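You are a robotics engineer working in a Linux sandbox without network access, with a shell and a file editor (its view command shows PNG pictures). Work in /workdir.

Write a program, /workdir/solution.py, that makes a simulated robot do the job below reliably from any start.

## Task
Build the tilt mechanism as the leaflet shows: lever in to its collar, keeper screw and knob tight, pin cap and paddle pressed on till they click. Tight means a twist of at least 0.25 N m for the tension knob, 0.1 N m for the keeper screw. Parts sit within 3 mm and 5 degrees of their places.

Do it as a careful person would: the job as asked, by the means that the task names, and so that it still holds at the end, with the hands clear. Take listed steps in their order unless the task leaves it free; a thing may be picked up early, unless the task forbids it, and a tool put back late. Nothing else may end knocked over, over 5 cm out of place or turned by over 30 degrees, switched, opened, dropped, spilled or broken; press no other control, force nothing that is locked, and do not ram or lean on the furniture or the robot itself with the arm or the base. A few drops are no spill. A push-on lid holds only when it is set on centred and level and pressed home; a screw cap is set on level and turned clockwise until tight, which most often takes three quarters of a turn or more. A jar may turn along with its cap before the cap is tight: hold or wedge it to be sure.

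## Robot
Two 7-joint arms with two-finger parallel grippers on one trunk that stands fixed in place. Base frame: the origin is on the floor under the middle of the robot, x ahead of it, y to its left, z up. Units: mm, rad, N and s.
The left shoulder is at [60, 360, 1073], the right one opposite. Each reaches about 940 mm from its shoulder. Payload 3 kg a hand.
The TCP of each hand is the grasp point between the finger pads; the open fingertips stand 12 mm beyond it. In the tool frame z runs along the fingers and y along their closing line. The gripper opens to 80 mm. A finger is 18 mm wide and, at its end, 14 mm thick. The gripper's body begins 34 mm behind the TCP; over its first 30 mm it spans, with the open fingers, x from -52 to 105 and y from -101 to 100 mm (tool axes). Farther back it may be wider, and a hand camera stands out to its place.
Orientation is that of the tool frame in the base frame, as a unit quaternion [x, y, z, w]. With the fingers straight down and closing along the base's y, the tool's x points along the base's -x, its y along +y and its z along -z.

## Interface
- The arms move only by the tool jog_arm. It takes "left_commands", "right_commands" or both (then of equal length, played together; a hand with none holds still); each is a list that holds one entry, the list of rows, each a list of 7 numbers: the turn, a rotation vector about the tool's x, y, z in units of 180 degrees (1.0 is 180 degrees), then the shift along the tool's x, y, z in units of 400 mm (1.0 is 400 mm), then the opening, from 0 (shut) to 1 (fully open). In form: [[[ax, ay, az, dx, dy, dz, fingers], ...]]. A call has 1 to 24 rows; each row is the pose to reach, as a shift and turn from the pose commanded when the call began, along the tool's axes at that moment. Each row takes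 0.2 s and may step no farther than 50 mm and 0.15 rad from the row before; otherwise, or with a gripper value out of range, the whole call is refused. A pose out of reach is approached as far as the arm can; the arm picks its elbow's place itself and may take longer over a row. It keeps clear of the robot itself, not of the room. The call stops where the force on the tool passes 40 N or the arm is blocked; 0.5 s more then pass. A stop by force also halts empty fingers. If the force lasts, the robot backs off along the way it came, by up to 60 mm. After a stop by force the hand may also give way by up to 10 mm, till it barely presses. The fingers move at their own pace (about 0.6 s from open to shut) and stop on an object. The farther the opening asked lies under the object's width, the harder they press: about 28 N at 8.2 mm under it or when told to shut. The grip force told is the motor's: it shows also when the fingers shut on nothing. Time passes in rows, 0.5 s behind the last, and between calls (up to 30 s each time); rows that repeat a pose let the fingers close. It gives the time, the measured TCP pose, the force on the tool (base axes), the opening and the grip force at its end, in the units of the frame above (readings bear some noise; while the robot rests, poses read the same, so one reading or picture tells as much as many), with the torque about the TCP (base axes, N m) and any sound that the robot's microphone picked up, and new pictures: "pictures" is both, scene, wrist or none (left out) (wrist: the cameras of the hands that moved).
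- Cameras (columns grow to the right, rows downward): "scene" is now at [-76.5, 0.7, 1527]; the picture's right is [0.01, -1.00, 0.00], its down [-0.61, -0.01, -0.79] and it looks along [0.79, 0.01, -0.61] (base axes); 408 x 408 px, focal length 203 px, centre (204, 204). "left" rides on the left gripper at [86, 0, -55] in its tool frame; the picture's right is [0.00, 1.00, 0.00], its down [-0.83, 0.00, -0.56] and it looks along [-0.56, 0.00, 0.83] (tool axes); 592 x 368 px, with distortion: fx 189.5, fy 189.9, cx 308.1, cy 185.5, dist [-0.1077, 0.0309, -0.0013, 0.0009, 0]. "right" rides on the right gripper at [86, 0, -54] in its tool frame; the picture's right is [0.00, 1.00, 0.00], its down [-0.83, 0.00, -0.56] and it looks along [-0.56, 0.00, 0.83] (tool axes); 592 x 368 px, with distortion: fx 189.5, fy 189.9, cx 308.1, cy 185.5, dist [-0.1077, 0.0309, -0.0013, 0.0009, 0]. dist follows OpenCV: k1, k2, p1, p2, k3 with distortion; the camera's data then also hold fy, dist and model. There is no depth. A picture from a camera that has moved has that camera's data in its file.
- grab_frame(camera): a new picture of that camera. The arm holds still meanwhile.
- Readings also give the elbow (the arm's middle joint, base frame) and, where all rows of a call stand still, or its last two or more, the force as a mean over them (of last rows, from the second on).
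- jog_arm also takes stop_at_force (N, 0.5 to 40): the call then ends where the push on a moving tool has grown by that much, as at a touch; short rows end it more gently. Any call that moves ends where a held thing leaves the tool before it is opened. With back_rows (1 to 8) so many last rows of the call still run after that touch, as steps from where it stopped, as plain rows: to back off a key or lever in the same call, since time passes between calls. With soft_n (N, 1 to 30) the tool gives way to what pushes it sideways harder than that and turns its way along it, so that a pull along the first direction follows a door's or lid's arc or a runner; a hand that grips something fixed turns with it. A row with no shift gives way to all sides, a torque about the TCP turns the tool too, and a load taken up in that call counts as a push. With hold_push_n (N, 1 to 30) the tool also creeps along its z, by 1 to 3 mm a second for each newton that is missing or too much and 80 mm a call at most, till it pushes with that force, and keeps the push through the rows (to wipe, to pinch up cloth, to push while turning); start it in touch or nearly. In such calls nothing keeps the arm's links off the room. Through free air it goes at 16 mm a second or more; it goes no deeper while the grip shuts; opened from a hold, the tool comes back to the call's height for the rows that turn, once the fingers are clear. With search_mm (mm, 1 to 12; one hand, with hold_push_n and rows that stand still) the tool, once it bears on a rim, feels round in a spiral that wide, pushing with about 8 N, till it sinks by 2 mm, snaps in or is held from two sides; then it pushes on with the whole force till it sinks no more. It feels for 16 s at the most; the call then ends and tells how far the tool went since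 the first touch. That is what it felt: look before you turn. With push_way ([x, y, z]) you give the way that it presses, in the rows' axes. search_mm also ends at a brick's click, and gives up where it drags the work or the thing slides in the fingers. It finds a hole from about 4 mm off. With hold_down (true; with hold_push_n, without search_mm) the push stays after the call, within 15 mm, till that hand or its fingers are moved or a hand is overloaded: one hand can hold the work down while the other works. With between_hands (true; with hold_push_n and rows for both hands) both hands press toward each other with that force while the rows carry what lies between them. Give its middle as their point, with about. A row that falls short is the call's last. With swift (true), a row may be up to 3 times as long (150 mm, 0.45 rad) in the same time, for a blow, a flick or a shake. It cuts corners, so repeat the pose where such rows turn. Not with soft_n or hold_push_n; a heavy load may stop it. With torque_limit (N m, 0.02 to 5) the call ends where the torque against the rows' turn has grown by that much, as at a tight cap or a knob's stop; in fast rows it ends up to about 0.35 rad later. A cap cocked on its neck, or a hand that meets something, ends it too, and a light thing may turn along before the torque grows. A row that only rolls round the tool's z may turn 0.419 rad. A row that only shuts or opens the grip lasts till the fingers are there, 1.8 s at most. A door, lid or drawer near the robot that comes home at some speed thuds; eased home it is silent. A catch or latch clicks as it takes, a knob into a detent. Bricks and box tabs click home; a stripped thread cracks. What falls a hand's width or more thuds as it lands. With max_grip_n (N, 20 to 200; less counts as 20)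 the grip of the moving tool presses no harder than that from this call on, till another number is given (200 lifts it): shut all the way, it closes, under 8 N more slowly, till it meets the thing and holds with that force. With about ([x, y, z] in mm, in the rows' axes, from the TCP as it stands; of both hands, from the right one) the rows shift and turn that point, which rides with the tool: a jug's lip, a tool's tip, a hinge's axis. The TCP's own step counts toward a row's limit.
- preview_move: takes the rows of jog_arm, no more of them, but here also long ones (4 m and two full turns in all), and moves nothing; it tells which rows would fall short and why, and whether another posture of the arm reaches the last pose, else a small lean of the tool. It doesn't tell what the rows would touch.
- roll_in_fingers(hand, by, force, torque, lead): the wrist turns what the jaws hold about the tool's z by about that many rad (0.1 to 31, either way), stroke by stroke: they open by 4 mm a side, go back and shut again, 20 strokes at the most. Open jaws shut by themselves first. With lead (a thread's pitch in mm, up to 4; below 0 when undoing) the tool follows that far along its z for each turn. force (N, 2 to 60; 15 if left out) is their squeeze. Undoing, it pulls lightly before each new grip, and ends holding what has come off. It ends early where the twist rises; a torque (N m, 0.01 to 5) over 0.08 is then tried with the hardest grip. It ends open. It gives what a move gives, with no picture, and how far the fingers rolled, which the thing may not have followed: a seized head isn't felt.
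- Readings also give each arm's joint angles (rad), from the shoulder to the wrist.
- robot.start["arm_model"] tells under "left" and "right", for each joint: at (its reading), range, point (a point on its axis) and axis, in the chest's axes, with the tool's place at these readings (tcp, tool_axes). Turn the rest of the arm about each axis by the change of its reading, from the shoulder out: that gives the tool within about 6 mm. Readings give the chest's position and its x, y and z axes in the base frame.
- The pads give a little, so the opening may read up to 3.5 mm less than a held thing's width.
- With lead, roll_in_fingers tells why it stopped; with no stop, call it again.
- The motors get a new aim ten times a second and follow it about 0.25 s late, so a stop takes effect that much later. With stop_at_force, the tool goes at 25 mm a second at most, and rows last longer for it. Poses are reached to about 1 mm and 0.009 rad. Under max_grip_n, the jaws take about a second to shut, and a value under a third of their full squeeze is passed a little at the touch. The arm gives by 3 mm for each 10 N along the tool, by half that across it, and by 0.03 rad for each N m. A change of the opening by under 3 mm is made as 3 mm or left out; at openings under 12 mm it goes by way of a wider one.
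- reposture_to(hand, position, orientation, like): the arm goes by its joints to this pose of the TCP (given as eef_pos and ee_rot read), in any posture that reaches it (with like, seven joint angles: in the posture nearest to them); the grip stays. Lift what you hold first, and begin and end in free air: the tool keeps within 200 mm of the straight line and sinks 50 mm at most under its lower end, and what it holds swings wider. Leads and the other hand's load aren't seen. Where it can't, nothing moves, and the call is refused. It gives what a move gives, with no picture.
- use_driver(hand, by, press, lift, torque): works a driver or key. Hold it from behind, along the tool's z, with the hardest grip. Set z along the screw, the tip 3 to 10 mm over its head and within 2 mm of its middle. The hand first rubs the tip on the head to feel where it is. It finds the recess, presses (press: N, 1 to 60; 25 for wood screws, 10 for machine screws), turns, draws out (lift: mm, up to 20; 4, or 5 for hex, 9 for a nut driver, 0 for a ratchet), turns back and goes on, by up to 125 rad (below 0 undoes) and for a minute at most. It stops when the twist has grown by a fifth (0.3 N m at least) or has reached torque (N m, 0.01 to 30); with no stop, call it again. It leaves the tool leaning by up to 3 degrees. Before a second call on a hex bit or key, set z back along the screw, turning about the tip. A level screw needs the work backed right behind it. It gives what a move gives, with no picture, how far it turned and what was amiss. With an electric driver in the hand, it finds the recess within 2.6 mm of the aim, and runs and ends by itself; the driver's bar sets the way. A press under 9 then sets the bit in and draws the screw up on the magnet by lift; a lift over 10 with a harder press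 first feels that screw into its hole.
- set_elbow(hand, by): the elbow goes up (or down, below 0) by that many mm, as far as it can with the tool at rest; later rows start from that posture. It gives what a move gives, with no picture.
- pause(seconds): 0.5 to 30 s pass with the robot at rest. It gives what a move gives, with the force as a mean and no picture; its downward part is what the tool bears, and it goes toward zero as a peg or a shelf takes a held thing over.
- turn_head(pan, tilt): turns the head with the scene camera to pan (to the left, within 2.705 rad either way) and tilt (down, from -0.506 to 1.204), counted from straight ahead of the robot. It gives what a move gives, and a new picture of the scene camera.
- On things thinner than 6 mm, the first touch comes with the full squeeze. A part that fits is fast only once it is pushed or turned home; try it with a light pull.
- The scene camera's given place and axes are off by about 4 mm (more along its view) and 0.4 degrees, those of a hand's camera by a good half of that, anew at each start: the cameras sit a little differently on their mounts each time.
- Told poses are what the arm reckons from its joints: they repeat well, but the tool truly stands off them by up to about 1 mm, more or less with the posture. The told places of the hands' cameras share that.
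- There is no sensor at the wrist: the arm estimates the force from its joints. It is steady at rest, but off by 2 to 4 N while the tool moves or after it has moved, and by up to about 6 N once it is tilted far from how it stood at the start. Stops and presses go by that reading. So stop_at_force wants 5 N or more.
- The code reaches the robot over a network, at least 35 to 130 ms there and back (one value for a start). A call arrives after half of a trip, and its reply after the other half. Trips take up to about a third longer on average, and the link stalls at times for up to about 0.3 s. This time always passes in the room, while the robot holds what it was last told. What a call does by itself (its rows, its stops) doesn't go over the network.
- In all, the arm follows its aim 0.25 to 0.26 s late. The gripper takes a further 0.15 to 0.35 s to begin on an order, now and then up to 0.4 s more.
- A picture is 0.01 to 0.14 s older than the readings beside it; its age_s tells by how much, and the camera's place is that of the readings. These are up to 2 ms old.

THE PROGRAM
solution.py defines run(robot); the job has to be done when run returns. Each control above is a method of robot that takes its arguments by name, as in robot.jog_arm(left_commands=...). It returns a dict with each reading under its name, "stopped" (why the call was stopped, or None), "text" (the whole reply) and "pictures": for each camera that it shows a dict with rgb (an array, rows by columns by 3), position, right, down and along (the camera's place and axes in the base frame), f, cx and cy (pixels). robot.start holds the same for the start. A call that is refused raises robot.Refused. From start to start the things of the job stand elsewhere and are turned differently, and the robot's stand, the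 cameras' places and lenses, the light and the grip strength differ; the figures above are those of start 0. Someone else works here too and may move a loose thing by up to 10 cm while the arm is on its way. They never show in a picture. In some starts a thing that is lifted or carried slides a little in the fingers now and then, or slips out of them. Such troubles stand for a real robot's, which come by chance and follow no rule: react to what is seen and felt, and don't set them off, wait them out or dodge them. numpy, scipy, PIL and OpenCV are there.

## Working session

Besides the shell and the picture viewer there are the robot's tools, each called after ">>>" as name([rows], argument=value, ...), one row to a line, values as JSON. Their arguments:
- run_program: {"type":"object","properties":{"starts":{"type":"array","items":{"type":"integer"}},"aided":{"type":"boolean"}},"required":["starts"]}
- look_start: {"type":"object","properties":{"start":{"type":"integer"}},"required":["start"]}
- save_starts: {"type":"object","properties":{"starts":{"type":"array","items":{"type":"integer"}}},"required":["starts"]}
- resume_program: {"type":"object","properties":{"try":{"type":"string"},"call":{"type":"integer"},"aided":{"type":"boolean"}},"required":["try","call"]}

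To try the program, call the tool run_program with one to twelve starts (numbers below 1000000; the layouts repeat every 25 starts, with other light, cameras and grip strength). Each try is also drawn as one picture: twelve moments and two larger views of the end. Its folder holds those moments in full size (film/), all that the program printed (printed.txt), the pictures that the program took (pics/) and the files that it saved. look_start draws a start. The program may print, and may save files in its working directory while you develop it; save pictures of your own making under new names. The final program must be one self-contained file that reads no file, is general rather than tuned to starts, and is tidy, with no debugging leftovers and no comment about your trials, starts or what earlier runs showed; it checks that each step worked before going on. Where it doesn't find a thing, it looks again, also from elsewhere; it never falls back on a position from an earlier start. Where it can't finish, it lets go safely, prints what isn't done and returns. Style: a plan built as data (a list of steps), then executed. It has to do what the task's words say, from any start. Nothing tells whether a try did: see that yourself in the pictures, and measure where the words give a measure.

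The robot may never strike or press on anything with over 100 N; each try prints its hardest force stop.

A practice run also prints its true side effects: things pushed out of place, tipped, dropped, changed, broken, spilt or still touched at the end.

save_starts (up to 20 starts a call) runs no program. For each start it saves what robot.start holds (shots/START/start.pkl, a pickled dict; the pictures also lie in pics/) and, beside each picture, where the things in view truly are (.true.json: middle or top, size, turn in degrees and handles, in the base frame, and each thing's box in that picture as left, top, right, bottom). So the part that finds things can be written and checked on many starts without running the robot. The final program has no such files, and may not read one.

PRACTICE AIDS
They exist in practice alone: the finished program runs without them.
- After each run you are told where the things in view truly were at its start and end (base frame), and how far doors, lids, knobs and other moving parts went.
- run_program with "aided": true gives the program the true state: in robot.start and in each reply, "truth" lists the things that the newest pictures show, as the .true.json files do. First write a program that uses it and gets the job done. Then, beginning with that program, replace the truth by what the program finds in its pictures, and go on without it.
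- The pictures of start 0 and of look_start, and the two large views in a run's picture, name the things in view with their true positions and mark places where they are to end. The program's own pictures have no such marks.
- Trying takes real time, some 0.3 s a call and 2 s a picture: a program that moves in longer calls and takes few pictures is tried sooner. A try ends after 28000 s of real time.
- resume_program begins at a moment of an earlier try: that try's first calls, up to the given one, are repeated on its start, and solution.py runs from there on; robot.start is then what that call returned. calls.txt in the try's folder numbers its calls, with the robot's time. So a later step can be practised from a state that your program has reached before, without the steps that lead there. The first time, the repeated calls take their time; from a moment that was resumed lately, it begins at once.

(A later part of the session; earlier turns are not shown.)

```bash
cd /workdir && cat src/c_camera.py src/c_camera2.py
```

```text
# ---------------------------------------------------------------- pictures and edge fitting

class Shot:
    """One picture of a hand's camera, with where it was taken from."""

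    def __init__(self, picture, hand):
        self.rgb = np.asarray(picture["rgb"], np.float32)
        self.smooth = cv2.GaussianBlur(self.rgb, (0, 0), 0.6)
        self.focal = np.array([picture["f"], picture["fy"]])
        self.centre = np.array([picture["cx"], picture["cy"]])
        self.dist = np.array(picture["dist"], float)
        self.told = shift(picture["position"])
        axes = np.column_stack([picture["right"], picture["down"], picture["along"]])
        self.told[:3, :3] = Rotation.from_matrix(axes).as_matrix()
        self.hand, self.tool, self.opening = hand, hand.pose, hand.opening
        self.blockers = [(hand.shape(), hand.pose)]

    @property
    def camera(self):
        return self.told @ twist(self.hand.mount)

    def carried(self, move):
        """The same picture as if everything in it had been moved."""
        other = copy.copy(self)
        other.told, other.tool = move @ self.told, move @ self.tool
        other.blockers = [(shape, move @ pose) for shape, pose in self.blockers]
        return other

    def _distort(self, x, y):
        k1, k2, p1, p2, k3 = self.dist
        r2 = np.minimum(x * x + y * y, 5)
        k = 1 + r2 * (k1 + r2 * (k2 + r2 * k3))
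        return np.stack([x * k + 2 * p1 * x * y + p2 * (r2 + 2 * x * x), y * k + p1 * (r2 + 2 * y * y) + 2 * p2 * x * y], -1)

    def project(self, points):
        c = apply(inv(self.camera), points)
        depth = np.maximum(c[..., 2], 1e-3)
        return self._distort(c[..., 0] / depth, c[..., 1] / depth) * self.focal + self.centre

    def rays(self, pixels):
        goal = (np.asarray(pixels, float) - self.centre) / self.focal
        xy = goal.copy()
        for _ in range(12):
            xy += goal - self._distort(xy[..., 0], xy[..., 1])
        return unit(np.concatenate([xy, np.ones_like(xy[..., :1])], -1) @ self.camera[:3, :3].T)

    def sees(self, points, blockers=(), margin=1.2):
        """Which points lie inside the picture and behind none of the blockers."""
        u, v = self.project(points).T
        seen = (u > 4) & (v > 4) & (u < self.rgb.shape[1] - 5) & (v < self.rgb.shape[0] - 5)
        eye = self.camera[:3, 3]
        for shape, pose in [*self.blockers, *blockers]:
            if seen.any():
                back = inv(pose)
                solids = shape if shape is not self.blockers[0][0] else shape.front
                seen[seen] = ~solids.hides(apply(back, points[seen]), apply(back, eye), margin)
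        return seen

    def sample(self, image, pixels, method=cv2.INTER_LINEAR):
        grid = np.asarray(pixels, np.float32).reshape(-1, 2)
        rows = -(-len(grid) // 4096)
        padded = np.resize(grid, (rows, min(len(grid), 4096), 2))
        values = cv2.remap(image, padded[..., 0], padded[..., 1], method, borderMode=cv2.BORDER_REPLICATE)
        return values.reshape(-1, *image.shape[2:])[:len(grid)].reshape(*np.shape(pixels)[:-1], *image.shape[2:])

    def outline(self, shape, pose, blockers=(), everything=False):
        """The model's visible edge points, their pixels and the edges' normals in the picture."""
        points, tangents = shape.edges(apply(inv(pose), self.camera[:3, 3]))
        points, tangents = apply(pose, points), tangents @ pose[:3, :3].T
        if not everything:
            seen = self.sees(points, blockers)
            points, tangents = points[seen], tangents[seen]
        pixels = self.project(points)
        along = unit(self.project(points + 0.1 * tangents) - pixels)
        return points, pixels, along[:, ::-1] * (-1, 1)

    def match(self, shape, pose, reach, blockers=(), everything=False):
        """Looks across each model edge for the picture's edge.

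        Returns the points, the pixels that each moves across its edge per mm, the edge's offset and its weight.
        """
        points, pixels, normals = self.outline(shape, pose, blockers, everything)
        if not len(points):
            return points, points, np.zeros(0), np.zeros(0)
        steps = np.arange(-reach - 1, reach + 1.01, 0.5)
        across = pixels[:, None] + normals[:, None] * steps[:, None]
        along = (normals[:, ::-1] * (1, -1))[:, None]
        profile = sum(self.sample(self.smooth, across + k * along, cv2.INTER_CUBIC) for k in (-1, 0, 1)) / 3
        slope, steps = norm(profile[:, 2:] - profile[:, :-2]), steps[1:-1]
        middle = slope[:, 1:-1]
        peaks = (middle > slope[:, :-2]) & (middle >= slope[:, 2:])
        merit = peaks * np.sqrt(middle) * np.exp(-0.85 * (steps[1:-1] / reach) ** 2)
        i, j = np.arange(len(points)), merit.argmax(1) + 1
        a, b, c = slope[i, j - 1], slope[i, j], slope[i, j + 1]
        offsets = steps[j] + np.clip(0.25 * (a - c) / np.minimum(a - 2 * b + c, -1e-6), -0.5, 0.5)
        gains = np.stack([((self.project(points + 0.1 * axis) - pixels) * normals).sum(1) * 10 for axis in np.eye(3)], 1)
        return points, gains, offsets, np.clip((b - 5) / 20, 0, 1) * peaks.any(1)


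def leverage(points, gains, axes):
    """Pixels per mm of shift and per degree of turn about the axes of a pose."""
    turning = np.cross(points - axes[:3, 3], gains) * np.pi / 180
    return np.hstack([gains @ axes[:3, :3], turning @ axes[:3, :3]])


def robust_step(jacobian, offsets, weights, slack, so_far, reach):
    """A least-squares step that disregards outliers and is drawn back by the slack; also its covariance."""
    prior, step = 1 / np.maximum(np.asarray(slack, float), 1e-4) ** 2, np.zeros(len(slack))
    for width in (0.6, 0.4, 0.3, 0.25, 0.25):
        w = weights / (1 + ((offsets - jacobian @ step) / (max(reach, 1.6) * width)) ** 2) ** 2
        spread = np.linalg.inv(jacobian.T @ (jacobian * w[:, None]) + np.diag(prior))
        step = spread @ (jacobian.T @ (w * offsets) - prior * so_far)
    return step, spread


@dataclass
class Fit:
    pose: np.ndarray
    support: float  # the share of the visible edge that the pictures confirm
    count: int
    spread: np.ndarray


def fit(shape, pose, shots, slack, reaches=(4, 3, 2, 1.5), blockers=(), axes=None):
    """Moves a model onto its edges in the shots. slack: how far it may shift along and turn about the axes."""
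    axes = shift(apply(pose, shape.corners.mean(0))) if axes is None else axes
    delta, now = np.zeros(6), pose
    for reach in reaches:
        points, gains, offsets, weights = map(np.concatenate, zip(*(s.match(shape, now, reach, blockers) for s in shots)))
        jacobian = leverage(points, gains, axes @ shift(delta[:3]))
        step, spread = robust_step(jacobian, offsets, weights, slack, delta, reach)
        delta = delta + step
        now = axes @ twist(delta) @ inv(axes) @ pose
    support = (weights * np.exp(-((offsets - jacobian @ step) / 0.7) ** 2)).sum() / max(len(weights), 1)
    return Fit(now, support, len(weights), np.sqrt(np.diag(spread)))


def find_pads(hand, shots):
    """A first value of how the camera sits on its mount, from where the dark pads show."""
    grid = np.arange(-5, 5.1, 0.5)
    trials = np.array([(x, y, z) for z in np.arange(-4.5, 4.6, 1.5) for x in grid for y in grid])
    merit = np.zeros(len(trials))
    hand.mount = np.zeros(6)
    for shot in shots:
        points, pixels, normals = shot.outline(pad_marks(shot.opening), shot.tool, everything=True)
        middles = np.outer(np.sign(apply(inv(shot.tool), points)[:, 1]), (0, shot.opening / 2 + 4, 0)) + Z
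        normals = normals * np.sign(((pixels - shot.project(apply(shot.tool, middles))) * normals).sum(1))[:, None]
        moved = shot.project(points - (trials @ shot.camera[:3, :3].T)[:, None])
        tone = cv2.GaussianBlur(np.log(shot.rgb.mean(2) + 15), (0, 0), 1)
        merit += np.tanh(2 * (shot.sample(tone, moved + normals) - shot.sample(tone, moved - normals))).mean(1)
    hand.mount[:3] = trials[merit.argmax()]


def calibrate(hand, shots, plate=None):
    """Refines the camera's mount from the pads and, if given, from the plate, whose refined pose is returned."""
    slack, delta = np.array([2, 2, 2, 0.25, 0.25, 0.25, 5, 5, 5, 0.05, 0.05, 2]), np.zeros(6)
    for reach in (2.5, 2, 1.5, 1.5):
        blocks = []
        for shot in shots:
            points, gains, offsets, weights = shot.match(pad_marks(shot.opening), shot.tool, reach, everything=True)
            blocks.append((np.c_[-leverage(points, gains, shot.camera), 0 * gains, 0 * gains], offsets, weights * 8 / len(shots)))
            if plate is not None:
                now = plate @ twist(delta)
                points, gains, offsets, weights = shot.match(SHAPES["plate"], now, reach)
                blocks.append((np.c_[-leverage(points, gains, shot.camera), leverage(points, gains, now)], offsets, weights * 0.3))
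        step, _ = robust_step(*map(np.concatenate, zip(*blocks)), slack, np.r_[hand.mount, delta], reach)
        hand.mount, delta = hand.mount + step[:6], delta + step[6:]
    return None if plate is None else plate @ twist(delta)


# ---------------------------------------------------------------- finding things

CELL = 2.5


def ramp(value, low, high):
    return np.clip((value - low) / (high - low), 0, 1)


def cells(low, high):
    return np.stack(np.meshgrid(np.arange(low[0], high[0], CELL), np.arange(low[1], high[1], CELL), indexing="ij"), -1)


def beyond(board, points):
    """How far the points lie outside the board's outline."""
    return (np.abs(apply(inv(board), points)[..., :2]) - (175, 450)).max(-1)


def floor(board, points, margin=0):
    """The height of the board or the table under the points."""
    return np.where(beyond(board, points) < margin, BOARD, TABLE)


class Evidence:
    """The colours in some shots, leaving out the pixels that known things explain."""

    def __init__(self, shots, board=None, blockers=()):
        self.shots, self.board, self.blockers, self.layers = shots, board, blockers, {}

    def colours(self, shot, colour):
        """For each pixel how much it looks like the colour, measured against the board's wood, and if it counts."""
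        height, width = shot.rgb.shape[:2]
        spread = lambda values: cv2.resize(np.float32(values).reshape(height // 4, width // 4), (width, height))
        eye, rays = shot.camera[:3, 3], shot.rays(np.mgrid[1.5:width:4, 1.5:height:4].T.reshape(-1, 2))
        counts = shot.sees(eye + 1000 * rays, self.blockers, 3)
        red, green, blue = np.moveaxis(np.log((shot.smooth + 10) / (shot.hand.wood + 10)), 2, 0)
        if colour == "wood":
            return np.dstack([ramp(red - blue, -0.3, -0.15) * ramp(green, -0.9, -0.6), spread(counts) ** 2])
        behind = eye + rays * (TABLE - eye[2]) / np.minimum(rays[:, 2:], -0.01)
        table = spread((apply(inv(self.board), behind)[:, :2] > (-218, -595)).all(1)) * (blue - red < 0.75)
        behind = eye + rays * (BOARD - eye[2]) / np.minimum(rays[:, 2:], -0.01)
        bare = np.uint8(np.where(table > 0.5, shot.rgb[..., 2], shot.hand.wood[2]))
        around = np.log((cv2.medianBlur(bare, 17 if colour == "speck" else 125) + 10.0) / (shot.hand.wood[2] + 10))
        on_board = spread(beyond(self.board, behind)) < -3
        grey = ramp(blue - red, 0.05, 0.22) * np.maximum(on_board, ramp(around - blue, 0.1, 0.3))
        plain = ramp(green - red, -0.3, -0.1)
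        like = {"grey": np.maximum(grey, ramp(-green, 0.6, 1)) * plain,
                "dark": np.maximum(grey * ramp(-green, 0, 0.3), ramp(-green, 0.5, 0.9)) * plain,
                "speck": np.maximum(grey * on_board, ramp(np.abs(around - blue), 0.05, 0.25)) * ramp(green - red, -0.08, -0.02),
                "red": ramp(red + blue - 2 * green, 0.3, 0.6),
                "orange": ramp(red - blue, 0.25, 0.55) * ramp(green - blue, 0, 0.15)}[colour]
        return np.dstack([like, spread(counts) ** 2 * table])

    def agreement(self, colour, points):
        """How much the shots agree that the points have the colour; near shots count most."""
        if colour not in self.layers:
            self.layers[colour] = [np.float32(self.colours(shot, colour)) for shot in self.shots]
        total = weights = 0
        for shot, layers in zip(self.shots, self.layers[colour]):
            values = shot.sample(layers, shot.project(points))
            weight = values[..., 1] * (300 / np.maximum(norm(points - shot.camera[:3, 3]), 200)) ** 3
            total, weights = total + weight * values[..., 0], weights + weight
        return np.float32(total / (weights + 0.15))

    def painted(self, name, pose):
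        """How well the inside of a part at this pose has the part's colours."""
        shares = []
        for colour, low, high in PARTS[name].paints:
            points = SHAPES[name].between(low, high)
            shares.append(self.agreement(colour, apply(pose, 0.8 * points + 0.2 * points.mean(0))).mean())
        return np.mean(shares)

    def candidates(self, name, rest, ground, count):
        """The likeliest poses of a part that rests in the given way somewhere on the ground."""
        shape = SHAPES[name]
        radius = (norm(apply(rest, shape.corners)[:, :2]).max() // CELL + 4) * CELL
        around = cells((-radius, -radius), (radius + 1, radius + 1))
        headings = np.zeros(1) if PARTS[name].spin < 180 and abs(rest[2, 2]) > 0.99 else np.arange(0, 360, 7.5 if radius > 70 else 20)
        slices = []
        for colour, low, high in PARTS[name].paints:
            heights = apply(rest, shape.between(low, high))[:, 2]
            for share in (0.03, 0.48, 0.95) if np.ptp(heights) > 12 and abs(rest[2, 2]) > 0.9 else (0.48,):
                height = heights.min() + share * np.ptp(heights)
                points = np.dstack([around, around[..., :1] * 0 + height]).reshape(-1, 3)
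                slices.append((self.agreement(colour, ground + height * Z) ** 2, points, low, high))
        scores = np.zeros((len(headings), *ground.shape[:2]), np.float32)
        for score, yaw in zip(scores, headings):
            local = [(apply(inv(turn(Z, yaw) @ rest), points), low, high) for _, points, low, high in slices]
            away = np.array([np.max([shape.distance(p), low - p[:, 2], p[:, 2] - high], 0) for p, low, high in local])
            inside, halo = away < 0.3, (away > 2) & (away < 7)
            for (seen, *_), kernel in zip(slices, inside / inside.sum() - 0.7 * halo / halo.sum()):
                score += cv2.filter2D(seen, -1, np.float32(kernel).reshape(around.shape[:2]), borderType=cv2.BORDER_CONSTANT)
        index = np.indices(scores.shape, sparse=True)
        for _ in range(count):
            k, i, j = np.unravel_index(scores.argmax(), scores.shape)
            yield shift(ground[i, j]) @ turn(Z, headings[k]) @ rest
            alike = np.abs((headings - headings[k] + 180) % 360 - 180) < 50
            scores[alike[index[0]] & (np.hypot(index[1] - i, index[2] - j) * CELL < max(0.4 * radius, 10))] = -9

    def weigh(self, name, found):
        """Lets a fit's support count the part's colours too."""
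        found.support *= ramp(self.painted(name, found.pose), -0.1, 0.6) * ramp(found.count, 0, 30)
        return found

    def examine(self, name, pose):
        """Fits a part near the pose; at the board's edge it may lean."""
        shape, middle = SHAPES[name], apply(pose, SHAPES[name].middle)
        shots = sorted(self.shots, key=lambda s: norm(s.camera[:3, 3] - middle) + 999 * ~s.sees(middle[None], self.blockers)[0])
        outside = beyond(self.board, apply(pose, shape.corners))
        poses, slack = [pose], (4, 4, 0.5, 0.3, 0.3, 8)
        if outside.min() < 2 and outside.max() > -2 and shape.size.max() < 100:
            out = unit([beyond(self.board, middle + axis) - beyond(self.board, middle) for axis in np.eye(3)])
            edge = (middle - out * beyond(self.board, middle)) * (1, 1, 0) + BOARD * Z
            poses.append(about(grounded(name, pose, BOARD), edge, turn(np.cross(Z, out), 19)))
            slack = (4, 4, 3, 8, 8, 8)
        reaches = (6, 4, 3, 2, 1.5) if shape.size.max() > 30 else (3, 2, 1.5, 1.5)
        fits = [fit(shape, pose, shots[:4], slack, reaches, self.blockers) for pose in poses]
        return self.weigh(name, max(fits, key=lambda f: f.support))

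    def search(self, name, centre, radius, tumbled=False):
        """The best places of a part within the radius of the centre, best first."""
        part, (x, y) = PARTS[name], self.board[:2, 3]
        low, high = np.maximum(centre[:2] - radius, (x - 225, y - 580)), np.minimum(centre[:2] + radius, (x + 195, y + 580))
        xy = cells(np.minimum(low, high - 20), np.maximum(high, low + 20))
        ground = np.dstack([xy, floor(self.board, np.dstack([xy, xy[..., :1]]))])
        fits = [] if part.cradle is None else [self.examine(name, self.board @ part.cradle)]
        if not fits or fits[0].support < 0.4:
            for rest in part.rests if tumbled or name == "screw" else part.rests[:1]:
                poses = self.candidates(name, resting(name, *rest), ground, 12 if name == "screw" else 5)
                fits += [self.examine(name, pose) for pose in poses]
        return sorted(fits, key=lambda f: -f.support)


def find_board(shots):
    xy = cells((450, -750), (1070, 850))
    ground = np.dstack([xy, np.full(xy.shape[:2], BOARD)])
    wood = Evidence(shots).agreement("wood", ground)
    best = cv2.blur(wood, (int(900 / CELL), int(350 / CELL)), borderType=cv2.BORDER_CONSTANT).argmax()
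    pose = shift(ground.reshape(-1, 3)[best])
    return fit(SHAPES["board"], pose, shots, (8, 8, 0, 0, 0, 2), (8, 6, 4, 3, 2, 1.5), axes=pose)
```

```bash
cd /workdir && cat src/d_hand.py src/e_bench.py
```

```text
# ---------------------------------------------------------------- arms

class Arm:
    """The kinematics of one arm, for many postures at once."""

    def __init__(self, model, chest):
        self.at, self.limits = np.array(model["at"]), np.array(model["range"])
        self.limits[3, 0] = max(self.limits[3, 0], 0.5)
        self.axes, self.points = unit(model["axis"]) @ chest[:3, :3].T, apply(chest, model["point"])
        self.tool = shift(model["tcp"])
        self.tool[:3, :3] = Rotation.from_matrix(np.array(model["tool_axes"]).T).as_matrix()
        self.tool = chest @ self.tool
        self.shoulder = self.points[0]
        self.cross = np.array([np.cross(np.eye(3), axis) for axis in self.axes])

    def forward(self, joints):
        """The tool's poses, and the joints' axes and points."""
        n = len(joints)
        rotation, origin = np.tile(np.eye(3), (n, 1, 1)), np.zeros((n, 3))
        axes, points = np.zeros((n, 7, 3)), np.zeros((n, 7, 3))
        for j, k in enumerate(self.cross):
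            t = (joints[:, j] - self.at[j])[:, None, None]
            axes[:, j], points[:, j] = rotation @ self.axes[j], rotation @ self.points[j] + origin
            rotation = rotation @ (np.eye(3) + np.sin(t) * k + (1 - np.cos(t)) * (k @ k))
            origin = points[:, j] - rotation @ self.points[j]
        poses = np.tile(np.eye(4), (n, 1, 1))
        poses[:, :3, :3], poses[:, :3, 3] = rotation, origin
        return poses @ self.tool, axes, points

    def solve(self, goals, seeds, rounds=30):
        """Joint angles for the goals, found from the seeds, and whether each goal is reached."""
        joints = np.array(np.broadcast_to(seeds, (len(goals), 7)), float)
        low, high = self.limits[:, 0] + 0.04, self.limits[:, 1] - 0.04
        for _ in range(rounds):
            poses, axes, points = self.forward(joints)
            error = np.c_[(goals[:, :3, 3] - poses[:, :3, 3]) / 300,
                          np.radians(rotvec(goals[:, :3, :3] @ poses[:, :3, :3].transpose(0, 2, 1)))]
            if norm(error).max() < 1e-3:
                break
            jacobian = np.concatenate([np.cross(axes, poses[:, None, :3, 3] - points) / 300, axes], 2).transpose(0, 2, 1)
            ease = np.tile([1, 1, 0.35, 1, 1, 1, 1], (len(goals), 1))
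            for _ in range(2):
                eased = (jacobian * ease[:, None]).transpose(0, 2, 1)
                step = (eased @ np.linalg.solve(jacobian @ eased + 1e-3 * np.eye(6), error[..., None]))[..., 0]
                ease = ease * ~(((joints <= low) & (step < 0)) | ((joints >= high) & (step > 0)))
            step *= np.minimum(1, 0.4 / np.maximum(np.abs(step).max(1), 1e-9))[:, None]
            joints = np.clip(joints + step, low, high)
        return joints, norm(error) < 4e-3

    def links(self, joints):
        """Points along the forearm and the wrist of each posture; the arm is about 60 mm thick around them."""
        points = self.forward(joints)[2]
        return np.stack([points[:, 3] + share * (points[:, 4] - points[:, 3]) for share in np.linspace(0.2, 1, 7)], 1)

    def awkward(self, joints):
        room = np.minimum(joints - self.limits[:, 0], self.limits[:, 1] - joints)
        cost = (np.maximum(1 - room / 0.45, 0) ** 2).sum(1) * 4 + np.maximum(np.abs(joints[:, 2]) - 0.3, 0) * 2
        return cost + 0.1 * np.abs(joints[:, 6]) + 0.2 * np.abs(joints[:, 4])

    def strain(self, goals):
        """For each goal how awkward its easiest posture is (infinite if there is none), and that posture."""
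        goals = np.array(goals)
        seeds = [(0.2, 0.4, 0.1, 1.6, 0, 1.1, roll) for roll in (0.4, -2.2)]
        joints, reached = self.solve(np.concatenate([goals] * len(seeds)), np.repeat(seeds, len(goals), 0))
        cost = np.where(reached, self.awkward(joints), np.inf).reshape(len(seeds), -1)
        return cost.min(0), joints.reshape(len(seeds), -1, 7)[cost.argmin(0), np.arange(len(goals))]


class Hand:
    """One arm's gripper and camera, and the plain motions."""

    shapes = {}

    def __init__(self, robot, name):
        self.robot, self.name, self.side = robot, name, 1 if name == "left" else -1
        chest = shift(robot.start["chest position"])
        chest[:3, :3] = np.array(robot.start["chest axes"]).T
        self.arm = Arm(robot.start["arm_model"][name], chest)
        self.mount, self.wood = np.zeros(6), np.array([185.0, 157, 117])
        self.other = self.held = self.grip = None  # held: the name of the part that it has in the grip
        self.sounds, self.barred = [], []  # barred: poses that the hand failed to get to
        self.read(robot.start)
        self.aim, self.asked = self.pose, min(self.opening, 80)
        self.lens = inv(self.pose) @ Shot(robot.start["pictures"][name], self).told

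    def read(self, reply):
        self.pose = shift(reply[self.name + "_eef_pos"])
        self.pose[:3, :3] = Rotation.from_quat(reply[self.name + "_ee_rot"]).as_matrix()
        self.opening, self.joints = reply[self.name + "_opening"], np.array(reply[self.name + "_joint angles"])
        self.force, self.moment = np.array(reply[self.name + "_force"]), np.array(reply[self.name + "_moment"])

    def call(self, control, **arguments):
        try:
            reply = getattr(self.robot, control)(**arguments)
        except self.robot.Refused as refusal:
            raise Trouble(f"the robot refused a call: {refusal}") from refusal
        self.read(reply)
        self.other.read(reply)
        self.sounds += [line for line in reply["text"].splitlines() if line.startswith("heard")]
        return reply

    def work(self, control, **arguments):
        """Calls one of the controls that move the hand by themselves."""
        reply = self.call(control, hand=self.name, **arguments)
        self.aim = self.pose
        return reply

    def shape(self, opening=None):
        key = int(round(self.opening if opening is None else opening))
        if key not in self.shapes:
            self.shapes[key] = gripper_shape(key)
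            self.shapes[key].front = copy.copy(self.shapes[key])
            self.shapes[key].front.solids = self.shapes[key].solids[:5]
        return self.shapes[key]

    def look(self):
        return Shot(self.robot.grab_frame(camera=self.name)["pictures"][self.name], self)

    def rows(self, poses, openings=None, partner=None, **options):
        """Runs through the poses, one a row, till they are done or a call is stopped. partner: the other hand's."""
        jobs = [(self, poses, openings or [self.asked] * len(poses))]
        jobs += [(self.other, partner, [self.other.asked] * len(poses))] if partner else []
        for first in range(0, len(poses), 24):
            commands, last = {}, min(first + 24, len(poses)) - 1
            for hand, goals, widths in jobs:
                steps = [inv(hand.aim) @ goal for goal in goals[first:last + 1]]
                rows = [[*(rotvec(step) / 180), *(step[:3, 3] / 400), np.clip(width / 80, 0, 1)]
                        for step, width in zip(steps, widths[first:])]
                commands[hand.name + "_commands"] = [np.array(rows).tolist()]
            reply = self.call("jog_arm", **commands, **options)
            ended = reply["stopped"] or self.short_of(poses[last])
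            for hand, goals, widths in jobs:
                hand.aim, hand.asked = hand.pose if ended else goals[last], widths[last]
            if ended:
                break
        return reply

    def route(self, goals, step=40, degrees=7.5, start=None):
        """Rows along straight lines through the goals."""
        poses, last = [], self.aim if start is None else start
        for goal in goals:
            n = max(norm(goal[:3, 3] - last[:3, 3]) / step, norm(rotvec(inv(last) @ goal)) / degrees) - 1e-6
            poses += [blend(last, goal, share) for share in np.linspace(0, 1, int(np.ceil(n)) + 1)[1:]]
            last = goal
        return poses

    def sweep(self, start, goal, joints):
        """Rows along a straight line, the wrist rolling the way that its joints allow; the last joints, or None."""
        leaning = swing(start[:3, 2], goal[:3, 2])
        lean, roll = rotvec(leaning), heading(inv(leaning @ start) @ goal)
        rolls = np.array([roll, roll - 360 * np.sign(roll)])

        def between(roll, share):
            pose = turn(lean, norm(lean) * share) @ start @ turn(Z, roll * share)
            pose[:3, 3] = start[:3, 3] + share * (goal[:3, 3] - start[:3, 3])
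            return pose

        cost, misses = np.abs(rolls) / 360, np.zeros(2)
        for share in np.linspace(0, 1, 9):
            joints, reached = self.arm.solve(np.array([between(r, share) for r in rolls]), joints, 14)
            cost, misses = cost + self.arm.awkward(joints) * (1 if share == 1 else 0.3), misses + ~reached
        best = (cost + 20 * misses).argmin()
        n = int(max(norm(goal[:3, 3] - start[:3, 3]) / 30, (norm(lean) + abs(rolls[best])) / 8)) + 1
        return [between(rolls[best], share) for share in np.linspace(0, 1, n + 1)[1:]], None if misses[best] else joints[best]

    def line(self, *goals, step=40, rest=0, **options):
        return self.rows(self.route(goals, step) + [goals[-1]] * rest or [goals[-1]], **options)

    def miss(self, goal):
        return apart(self.pose, goal)

    def short_of(self, goal):
        """Whether the tool is farther from the goal than the arm's give explains."""
        return self.miss(goal) > 5 + 0.5 * norm(self.force)

    def feel(self, *goals, force=6, step=2):
        """Goes slowly through the goals; tells whether a touch or a loss stopped it."""
        return bool(self.line(*goals, step=step, stop_at_force=force)["stopped"])

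    def settle(self, goal, within=0.45):
        for _ in range(3):
            if self.miss(goal) < within:
                break
            self.aim = self.pose
            if self.line(goal, step=3, rest=1)["stopped"]:
                break

    def fingers(self, opening):
        if abs(min(opening, 80) - self.asked) > 0.5:
            self.rows([self.aim] * 3, [min(opening, 80)] * 3)

    def bears(self, grip):
        """Whether the opening is that of the grip."""
        return max(grip.width - grip.doubt - 4.5, 0.8) < self.opening < grip.width + 3


# ---------------------------------------------------------------- the bench: where things are, and the ways between them

class Bench:
    """What is known of the table, and motions that keep clear of it."""

    def __init__(self, robot):
        self.hands = self.left, self.right = Hand(robot, "left"), Hand(robot, "right")
        self.left.other, self.right.other = self.right, self.left
        self.poses = {}  # the board and the loose things
        self.mounted = {}  # the parts on the plate, in its frame
        self.tumbled = set()  # the parts that may have fallen
        self.watcher = None  # the hand that last measured the plate
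        self.driver_home = None

    @property
    def board(self):
        return self.poses["board"]

    def hand_for(self, name):
        return getattr(self, PARTS[name].hand)

    def pose(self, name):
        for hand in self.hands:
            if hand.held == name:
                return hand.pose @ inv(hand.grip.pose)
        return self.poses["plate"] @ self.mounted[name] if name in self.mounted else self.poses[name]

    def middle(self, name):
        return apply(self.pose(name), SHAPES[name].middle)

    def seat(self, name):
        if name == "paddle":
            return self.pose("lever") @ inv(SEATS["lever"]) @ SEATS[name]
        return self.poses["plate"] @ SEATS[name]

    def things(self, *but):
        names = [*self.poses, *self.mounted, *(hand.held for hand in self.hands if hand.held)]
        return [(SHAPES[name], self.pose(name)) for name in names if name not in but]

    def points(self, *but):
        return np.vstack([apply(pose, shape.cloud) for shape, pose in self.things(*but)])

    def cloud(self, hand, *but):
        """Points on everything that the hand must not meet."""
        other = hand.other
        arm = other.arm.links(other.joints[None])[0][:, None] + 75 * unit(np.indices((3, 3, 3)).reshape(3, -1).T - 1)
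        return np.vstack([self.points(hand.held, *but), apply(other.pose, other.shape().cloud), arm.reshape(-1, 3)])

    def headroom(self, shape, pose):
        corners = apply(pose, shape.corners)
        return (corners[:, 2] - floor(self.board, corners, 2)).min()

    def room(self, hand, tool, cloud):
        """The room around a hand and its load."""
        bodies = [(hand.shape(), tool)] + ([(SHAPES[hand.held], tool @ inv(hand.grip.pose))] if hand.held else [])
        return min(min(gap(*body, cloud), self.headroom(*body)) for body in bodies)

    def rate(self, hand, ways, opening, cloud, costs=0, tight=1.0):
        """The index and the cost of the best of several ways, each a list of poses of the tool."""
        shape, best, least = hand.shape(min(opening, 80)), None, np.inf
        costs = np.zeros(len(ways)) + costs
        open_ways = [i for i, way in enumerate(ways) if all(self.headroom(shape, tool) > 0.3 for tool in way)]
        if not open_ways:
            return best, least
        strain, joints = hand.arm.strain([ways[i][end] for end in (0, -1) for i in open_ways])
        costs = costs[open_ways] + strain.reshape(2, -1).max(0)
        costs += [3 * sum(apart(tool, pose) < 10 for pose in hand.barred for tool in ways[i]) for i in open_ways]
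        links = hand.arm.links(joints[:len(open_ways)])
        for k in np.argsort(costs):
            if costs[k] - 0.3 >= least:
                break
            over = links[k][links[k][:, 0] > 460]
            if (over[:, 2] < BOARD + 75).any() or norm(cloud[::3, None] - links[k][-3:]).min() < 75:
                continue
            gaps = []
            for tool in ways[open_ways[k]]:
                gaps.append(gap(shape, tool, cloud))
                if gaps[-1] < tight:
                    break
            cost = costs[k] + 4 / (min(gaps) + 1) - 0.01 * np.mean(gaps) if min(gaps) >= tight else np.inf
            if cost < least:
                best, least = open_ways[k], cost
        return best, least

    def path(self, hand, start, goal, joints, cloud):
        """Rows that rise as far as is needed to pass over things, and the last joints; None if there is no way."""
        ends = [(pose[:3, 3], self.room(hand, pose, cloud) - 1.5) for pose in (start, goal)]
        wanted = lambda pose: min(20, *(room + 0.1 * norm(pose[:3, 3] - end) for end, room in ends))
        needed = lambda pose: min(6, *(room + 0.03 * norm(pose[:3, 3] - end) - 1 for end, room in ends))
        raised = lambda pose, z: shift(0, 0, max(z - pose[2, 3], 0)) @ pose
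        least = min(start[2, 3], goal[2, 3])
        if not hand.held and norm(goal[:2, 3] - start[:2, 3]) > 60:
            least = max(least, OVERHEAD + 15)
        best, most = None, -np.inf
        for back, z in itertools.product((0, 60), least + np.arange(0, 330, 22)):
            away, near = start @ shift(0, 0, -back), goal @ shift(0, 0, -back)
            across, last = hand.sweep(raised(away, z), raised(near, z), joints)
            if last is None:
                continue
            poses = hand.route([away, raised(away, z)], 20, start=start) + across + hand.route([near, goal], 20, start=across[-1])
            spare = np.inf
            for pose in poses:
                room = self.room(hand, pose, cloud)
                spare = min(spare, room - wanted(pose)) if room >= needed(pose) else -np.inf
                if spare <= most + 1:
                    break
            else:
                best, most = (poses, last), spare
            if most >= -1:
                break
        return best

    def follow(self, hand, poses, cloud):
        """Runs through rows: quickly in the open, and slowly and by feel where they near something."""
        low = lambda pose: apply(pose, hand.shape().corners)[:, 2].min() < OVERHEAD
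        rooms = [self.room(hand, pose, cloud) for pose in [hand.aim, *poses]]
        close = [min(before, after) < 18 or (low(b) and b[2, 3] < a[2, 3] - 1)
                 for before, after, a, b in zip(rooms, rooms[1:], [hand.aim, *poses], poses)]
        for careful, run in itertools.groupby(zip(close, poses), key=lambda pair: pair[0]):
            rows = [pose for _, pose in run]
            reply = hand.rows(rows, **({"stop_at_force": 12} if careful else {}))
            if reply["stopped"] or hand.short_of(rows[-1]):
                hand.barred.append(poses[-1])
                raise Trouble(f"the {hand.name} hand did not get through: {reply['stopped'] or 'out of reach'}")

    def journey(self, hand, goal, cloud):
        """The rows to the goal, if need be by way of an easy posture."""
        direct = self.path(hand, hand.aim, goal, hand.joints, cloud)
        if direct:
            return direct[0]
        for roll in (0, 90, -90):
            via = shift(620, self.board[1, 3] + 260 * hand.side, 1000) @ turn(Z, roll) @ DOWN
            first = self.path(hand, hand.aim, via, hand.joints, cloud)
            second = first and self.path(hand, via, goal, first[1], cloud)
            if second:
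                return first[0] + second[0]
        hand.barred.append(goal)
        raise Trouble(f"the {hand.name} hand has no free way")

    def travel(self, hand, goal, opening=None):
        """Goes to the goal and ends there with the given opening."""
        opening, cloud = hand.asked if opening is None else opening, self.cloud(hand)
        hand.fingers(min(hand.asked, opening))
        self.follow(hand, self.journey(hand, goal, cloud), cloud)
        hand.fingers(opening)

    def park(self, hand):
        if not hand.held and hand.miss(parked(hand)) > 20:
            self.travel(hand, parked(hand))


OVERHEAD = BOARD + 86  # no loose thing reaches above this


def parked(hand):
    return shift(470, 420 * hand.side, 1040) @ DOWN


def gap(shape, pose, cloud):
    """The room between a shape and the cloud, up to 40 mm."""
    near = apply(inv(pose), cloud)
    near = near[((near > shape.corners.min(0) - 40) & (near < shape.corners.max(0) + 40)).all(1)]
    return min(shape.distance(near).min(), 40) if len(near) else 40
```

```bash
cd /workdir && cat src/f_sight.py src/g_moves.py
```

```text
# ---------------------------------------------------------------- looking

def view(bench, hand, points, distance, earlier=(), *unhidden):
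    """A picture of the points from a free side on which little hides them, and on which no earlier one was taken."""
    bench.park(hand.other)
    target, points = (points.min(0) + points.max(0)) / 2, points[::len(points) // 40 + 1]
    blockers = [(shape, inv(pose)) for shape, pose in bench.things(*unhidden)]
    tools, costs = [], []
    for azimuth, tilt, farther in itertools.product(range(-120, 121, 20), (0, -11, -22, 12), (1, 1.35)):
        tool = turn(Z, azimuth) @ turn(Y, tilt) @ DOWN
        camera = tool @ hand.lens
        eye = target - camera[:3, 2] * distance * farther
        hidden = np.any([shape.hides(apply(back, points), apply(back, eye), 0) for shape, back in blockers], 0)
        repeats = sum(ramp(angle(eye - target, shot.camera[:3, 3] - target), 35, 15) for shot in earlier)
        tools.append(shift(eye - camera[:3, 3]) @ tool)
        costs.append(8 * hidden.mean() + 5 * repeats + abs(tilt) / 30 + 3 * (farther - 1) + apart(tools[-1], hand.aim) / 200)
    best, _ = bench.rate(hand, [[tool] for tool in tools], 80, bench.cloud(hand), costs, 15)
    if best is None:
        raise Trouble(f"the {hand.name} hand has no place to look from")
    bench.travel(hand, tools[best], 80)
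    return hand.look()


def views(bench, hand, name, pose, count, earlier=()):
    """Pictures of a part from several sides."""
    shots = list(earlier)
    for _ in range(count):
        shots.append(view(bench, hand, apply(pose, SHAPES[name].cloud), 125 + 0.45 * SHAPES[name].size.max(), shots, name))
    return shots


def looker(bench, name, point):
    """The hand to look at a point with: the part's own, unless the point lies well on the other side."""
    hand = bench.hand_for(name)
    return hand if (point[1] - bench.board[1, 3]) * hand.side > -120 else hand.other


def levelled(bench, name, pose):
    """The pose set flat on the board or the table, if it is nearly so."""
    axis, middle = pose[:3, 2], apply(pose, SHAPES[name].middle)
    for slope, _ in PARTS[name].rests:
        level = unit(axis * (1, 1, 0) + 1e-6 * X) * np.cos(np.radians(slope)) + Z * np.sin(np.radians(slope))
        flat = about(pose, middle, swing(axis, level))
        for height in (BOARD, TABLE):
            if angle(axis, level) < 6 and abs(grounded(name, flat, height) - flat)[2, 3] < 2.5:
                return grounded(name, flat, height)
    return pose


def confirm(bench, name, pose):
    """Looks closely at where a loose part is thought to be, and notes its pose if it is there."""
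    middle = apply(pose, SHAPES[name].middle)
    evidence = Evidence(views(bench, looker(bench, name, middle), name, pose, 2), bench.board, bench.things(name))
    fits = [evidence.examine(name, pose)]
    if fits[0].support < 0.4 or name == "screw":
        fits += evidence.search(name, middle, 20 + 0.6 * SHAPES[name].size.max(), name in bench.tumbled)
    found = max(fits, key=lambda f: f.support)
    if found.support > 0.25:
        bench.poses[name] = levelled(bench, name, found.pose)
    return found.support > 0.25


def locate(bench, name):
    """Makes sure where a loose part lies: looks where it was last seen, then around there, then all over the table."""
    last = bench.poses.pop(name, None)
    if last is not None and confirm(bench, name, last):
        return
    start = apply(bench.board, (0, 400 * bench.hand_for(name).side, 0)) if last is None else apply(last, SHAPES[name].middle)
    centres = sorted(apply(bench.board, list(itertools.product((-120, 70), range(-450, 451, 180), [0]))), key=lambda c: norm(c - start))
    patch = np.array(list(itertools.product((-60, 0, 60), (-60, 0, 60), [5])))
    for centre in [start * (1, 1, 0) + BOARD * Z] + centres:
        shots = []
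        for _ in range(2):
            shots.append(view(bench, looker(bench, name, centre), centre + patch, 200, shots))
        fits = Evidence(shots, bench.board, bench.things()).search(name, centre, 120 + SHAPES[name].size.max() / 2, name in bench.tumbled)
        for found in distinct(name, fits)[:2]:
            if found.support > 0.2 and confirm(bench, name, found.pose):
                return
    bench.tumbled.add(name)
    raise Trouble(f"the {name} is not to be found")


def distinct(name, fits):
    """The fits that are not at the place of a better one."""
    middles = [apply(found.pose, SHAPES[name].middle) for found in fits]
    return [found for i, found in enumerate(fits) if all(norm(middles[i] - other) > 20 for other in middles[:i])]


def fit_plate(bench, pose, shots, slack, reaches):
    """Fits the plate, with what is on it, near the pose."""
    blockers = bench.things("plate", *bench.mounted) + [(SHAPES[name], pose @ seat) for name, seat in bench.mounted.items()]
    found = fit(SHAPES["plate"], pose, shots, (slack, slack, 1, 0, 0, slack / 2), reaches, blockers, pose)
    found.pose = grounded("plate", found.pose, BOARD)
    return found


def sight_plate(bench, hand, shots=()):
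    """Measures the plate anew; if it is not where it was, looks for it around there."""
    plate = bench.poses["plate"]
    shots = list(shots) or views(bench, hand, "plate", plate, 1)
    found = fit_plate(bench, plate, shots, 2, (4, 3, 2, 1.5))
    if found.support < 0.4:
        shots = views(bench, hand, "plate", plate, 2, shots)
        evidence = Evidence(shots, bench.board, bench.things("plate", *bench.mounted))
        poses = [plate] + [found.pose for found in evidence.search("plate", plate[:3, 3], 260)]
        found = max((fit_plate(bench, pose, shots, 6, (8, 6, 4, 3, 2, 1.5)) for pose in poses), key=lambda f: f.support)
        if found.support < 0.25:
            raise Trouble("the plate is not to be found")
    bench.poses["plate"], bench.watcher = found.pose, hand


def check_load(bench, hand, shot):
    """Measures how the part lies in the fingers."""
    name = hand.held
    slack = (1, 0.3, 1.5, 1, 2, 0.1) if name == "screwdriver" else (1, 0.3, 0.5, 0.2, 3 if name == "screw" else 0.4, 0.2)
    found = fit(SHAPES[name], bench.pose(name), [shot], slack, (6, 4, 3, 2, 1.5) if name == "screwdriver" else (4, 3, 2, 1.5),
                bench.things(name), hand.pose)
    hand.grip = replace(hand.grip, pose=inv(found.pose) @ hand.pose)


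def check_seat(bench, hand, name):
    """Looks whether a part is where it was put on the plate, and returns its pose there; if not, it counts as loose."""
    shots = []
    for _ in range(3):
        shots = views(bench, hand, name, bench.pose(name), 1, shots)
        sight_plate(bench, hand, shots)
        put = bench.pose(name)
        found = fit(SHAPES[name], put, shots, (2, 2, 2, 2, 2, 2), (5, 4, 3, 2, 1.5), bench.things(name))
        off = norm(apply(found.pose, SHAPES[name].middle) - bench.middle(name))
        if found.support > 0.15 and off < 3.5 and angle(found.pose[:3, 2], put[:3, 2]) < 9:
            return inv(bench.poses["plate"]) @ found.pose
    del bench.mounted[name]
    bench.poses[name] = found.pose
    bench.tumbled.add(name)
    raise Trouble(f"the {name} is not in its seat")


def survey(bench):
    """Looks over the table with both hands, and finds the board and the parts."""
    shots = []
    for hand, places in ((bench.left, ((630, 170), (740, 200), (750, 440), (630, 460))),
                         (bench.right, ((630, -70), (740, -100), (750, -340), (630, -360)))):
        own = [hand.look()]
        for x, y in places:
            hand.line(shift(x, y, 925) @ turn(Y, 12 * (x > 700)) @ DOWN)
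            own.append(hand.look())
        hand.line(parked(hand))
        find_pads(hand, own[:3])
        calibrate(hand, own)
        shots += own
    board = find_board(shots)
    if board.support < 0.15:
        raise Trouble("the parts board is not to be found")
    bench.poses = {"board": board.pose, "surroundings": board.pose}
    ground = apply(board.pose, list(itertools.product(range(-160, 161, 10), range(-430, 431, 10), [0])))
    for hand in bench.hands:
        colours = [shot.sample(shot.smooth, shot.project(ground[shot.sees(ground)])) for shot in shots if shot.hand is hand]
        hand.wood = np.median(np.vstack(colours), 0)
    for name in PARTS:
        found = Evidence(shots, bench.board, bench.things()).search(name, bench.board[:3, 3], 999)[0]
        if found.support > 0.15:
            bench.poses[name] = levelled(bench, name, found.pose)


def calibrate_cameras(bench):
    for hand in bench.hands[::-1]:
        shots = views(bench, hand, "plate", bench.poses["plate"], 4)
        sight_plate(bench, hand, shots)
        bench.poses["plate"] = grounded("plate", calibrate(hand, shots, bench.poses["plate"]), BOARD)


# ---------------------------------------------------------------- choosing grips, picking up and setting down

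@dataclass
class Place:
    """Where a part is taken or let go."""
    pose: np.ndarray
    shifts: np.ndarray  # from that pose to where the part comes from, in the base frame
    play: float  # how much wider than the part the fingers stand
    rated: dict = field(default_factory=dict)


@dataclass
class Move:
    cost: float
    hand: Hand
    name: str
    grip: Grip
    source: np.ndarray  # the part's pose, turned as the grip wants it
    target: Place


def on_floor(pose):
    return Place(pose, np.outer((0, 20, 50), Z), 12)


def in_seat(bench, name):
    seat, way = bench.seat(name), np.array(PARTS[name].way, float)
    return Place(seat, np.linspace(way[-1], way[0], 3) @ seat[:3, :3].T, 8)


def access(bench, hand, name, grip, place, cloud):
    """The cost of having a part in the grip at the place, and its pose there with the best of its turns."""
    if (hand, grip) not in place.rated:
        poses = [place.pose @ spin for spin in PARTS[name].turns]
        ways = [[shift(step) @ pose @ grip.pose for step in place.shifts] for pose in poses]
        ways = [[way[0], way[0] @ shift(0, 0, -40), *way[1:]] for way in ways]
        best, cost = bench.rate(hand, ways, grip.width + place.play, cloud)
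        place.rated[hand, grip] = cost, None if best is None else poses[best]
    return place.rated[hand, grip]


def transfer(bench, hands, name, source, target, rough, gone=()):
    """The cheapest move of a part from one place to another if the things named in gone were away, or None."""
    loose = bench.points(name, "plate", "board", *bench.mounted, *gone)
    if min(gap(SHAPES[name], shift(step) @ target.pose, loose) for step in target.shifts) < 2 and source.pose is not target.pose:
        return None
    cloud, best = bench.points(name, *gone), None
    for grip, hand in itertools.product(sorted(PARTS[name].grips, key=lambda g: g.cost), hands):
        if (best and best.cost < grip.cost + 1.5) or (grip.rough and not rough):
            continue
        cost = grip.cost
        for place in sorted((source, target), key=lambda p: -len(p.rated)):
            cost += access(bench, hand, name, grip, place, cloud)[0] if cost < np.inf else 0
        if cost < (best.cost if best else np.inf):
            best = Move(cost, hand, name, grip, source.rated[hand, grip][1], target)
    return best


def free_places(bench, name):
    """Poses in which a part can stand free and away from the work; roomy and near ones come first."""
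    shape, rest = SHAPES[name], resting(name, *PARTS[name].rests[0])
    spots = apply(bench.board, list(itertools.product(range(-150, 61, 10), range(-550, 551, 10), [0])))
    spots[:, 2] = floor(bench.board, spots)
    cloud, radius = bench.points(name), np.ptp(apply(rest, shape.corners), axis=0)[:2].min() / 2
    room = np.minimum(cKDTree(cloud[:, :2]).query(spots[:, :2])[0], np.abs(beyond(bench.board, spots)) + 15) - radius
    merit = np.minimum(room, 70) - 0.08 * norm(spots - bench.middle(name))
    merit[(room < 24) | (norm(spots - (bench.board @ WORK)[:3, 3]) < 190 + radius)] = -np.inf
    for _ in range(6):
        if merit.max() == -np.inf:
            return
        spot = spots[merit.argmax()]
        merit[norm(spots - spot) < 60] = -np.inf
        for yaw in range(0, 360, 30):
            pose = shift(spot) @ turn(Z, yaw) @ rest
            if gap(shape, pose, cloud) > 15 and np.ptp(floor(bench.board, apply(pose, shape.corners), -4)) == 0:
                yield yaw, pose


def stopover(bench, name, onward=None, gone=()):
    """A move of a part to a free place, from which its own hand gets it to the onward place; or None."""
    part, own, source = PARTS[name], bench.hand_for(name), on_floor(bench.poses[name])
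    cloud, moves = bench.points(name, *gone), []
    for place, hands, rough in [(source, bench.hands, True)] + [(onward, [own], False)] * bool(onward):
        if all(access(bench, hand, name, grip, place, cloud)[0] == np.inf
               for hand in hands for grip in part.grips if rough or not grip.rough):
            return None
    for tip, (yaw, pose) in itertools.product((0, 32), free_places(bench, name)):
        if (moves and tip) or len(moves) > 5 or (yaw and not tip and part.spin < 180 and part.rests[0] == UPRIGHT):
            continue
        tipped = about(pose, apply(pose, SHAPES[name].middle), turn(pose[:3, 1], tip))
        target = on_floor(grounded(name, tipped, lowest(name, pose) + 0.22 * tip))
        move = transfer(bench, [own, own.other], name, source, target, True, gone)
        second = move and onward and transfer(bench, [own], name, on_floor(pose), onward, False, gone)
        if second or (move and not onward):
            moves.append(replace(move, cost=move.cost + (second.cost if second else 0)))
    return min(moves, key=lambda move: move.cost, default=None)


def pick(bench, move):
    """Looks once more from right above, takes the part and lifts it."""
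    hand, name, grip = move.hand, move.name, move.grip
    bench.park(hand.other)
    bench.travel(hand, shift(0, 0, 50) @ move.source @ grip.pose, grip.width + 12)
    shot, blockers = hand.look(), bench.things(name)
    found = fit(SHAPES[name], move.source, [shot], (2, 2, 0.1, 0.1, 0.1, 2), blockers=blockers)
    if Evidence([shot], bench.board, blockers).weigh(name, found).support < 0.1:
        raise Trouble(f"the {name} is no longer where it was")
    bench.poses[name], tool = found.pose, found.pose @ grip.pose
    hand.feel(shift(0, 0, 40) @ tool, shift(0, 0, 8) @ tool, step=5)
    hand.feel(tool)
    arrived = norm(hand.pose[:3, 3] - tool[:3, 3]) < 2.5
    if arrived:
        hand.fingers(PARTS[name].squeeze)
    if not (arrived and hand.bears(grip)):
        hand.barred.append(tool)
        hand.fingers(grip.width + 12)
        hand.feel(shift(0, 0, 50) @ hand.aim, force=12, step=5)
        raise Trouble(f"the {hand.name} hand did not get hold of the {name}")
    x, _, z = (inv(tool) @ hand.pose)[:3, 3]
    hand.held, hand.grip = name, replace(grip, pose=grip.pose @ shift(x, 0, z))
    del bench.poses[name]
    hand.line(shift(0, 0, 25) @ hand.aim, step=6)
    if not hand.bears(grip):
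        raise Trouble(f"the {name} did not stay in the {hand.name} hand")


def approach(bench, hand, place):
    """Carries the load to where its way into the place begins; returns the turn that it has there."""
    cost, pose = access(bench, hand, hand.held, hand.grip, replace(place, rated={}), bench.cloud(hand))
    if cost == np.inf:
        raise Trouble(f"there is no room to place the {hand.held}")
    bench.travel(hand, shift(place.shifts[-1]) @ pose @ hand.grip.pose)
    return inv(place.pose) @ pose


def let_go(hand):
    hand.fingers(hand.grip.width + 8)
    hand.held = hand.grip = None
    hand.feel(hand.aim @ shift(0, 0, -45), force=12, step=5)


def set_down(bench, hand, place):
    name = hand.held
    spin = approach(bench, hand, replace(place, shifts=place.shifts[:2]))
    check_load(bench, hand, hand.look())
    hand.feel(shift(0, 0, -4) @ place.pose @ spin @ hand.grip.pose, force=10 if name == "plate" else 5)
    bench.poses[name] = levelled(bench, name, grounded(name, bench.pose(name), lowest(name, place.pose)))
    let_go(hand)


def movable(bench, *but):
    return [name for name in ("stop", "housing", "cap", "spring", "sleeve", "knob", "keeper", "screw", "paddle")
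            if name in bench.poses and name not in but]


def next_move(bench, name, target, hands, gone=()):
    """The move that takes a part to the target, else one that brings it to a better place first; or None."""
    pose = bench.poses[name]
    direct = target and transfer(bench, hands, name, on_floor(pose), replace(target, rated={}), False, gone)
    leans = PARTS[name].rests[0] == UPRIGHT and 6 < angle(pose[:3, 2], Z) < 45
    if direct and not leans:
        return direct
    return stopover(bench, name, target and replace(target, rated={}), gone) or direct


def fetch(bench, name, target=None, hands=(), waiting=()):
    """Takes a part in a grip that suits the target or, without one, some free place; returns the move.

    Where no grip does, the part or its neighbours are moved first.
    """
    for _ in range(6):
        locate(bench, name)
        move = next_move(bench, name, target, hands)
        if move:
            pick(bench, move)
            if not target or move.target.pose is target.pose:
                return move
            set_down(bench, move.hand, move.target)
            continue
        ends = [bench.middle(name)] + ([target.pose[:3, 3]] if target else [])
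        others = sorted(movable(bench, name, *waiting), key=lambda other: norm(bench.middle(other) - ends).min())[:4]
        blocker = next((other for i, other in enumerate(others) if next_move(bench, name, target, hands, others[:i + 1])), None)
        if not blocker:
            break
        set_aside(bench, blocker, (name, *waiting))
    raise Trouble(f"there is no way to take the {name}")


def set_aside(bench, name, waiting=()):
    move = fetch(bench, name, waiting=waiting)
    set_down(bench, move.hand, move.target)
```

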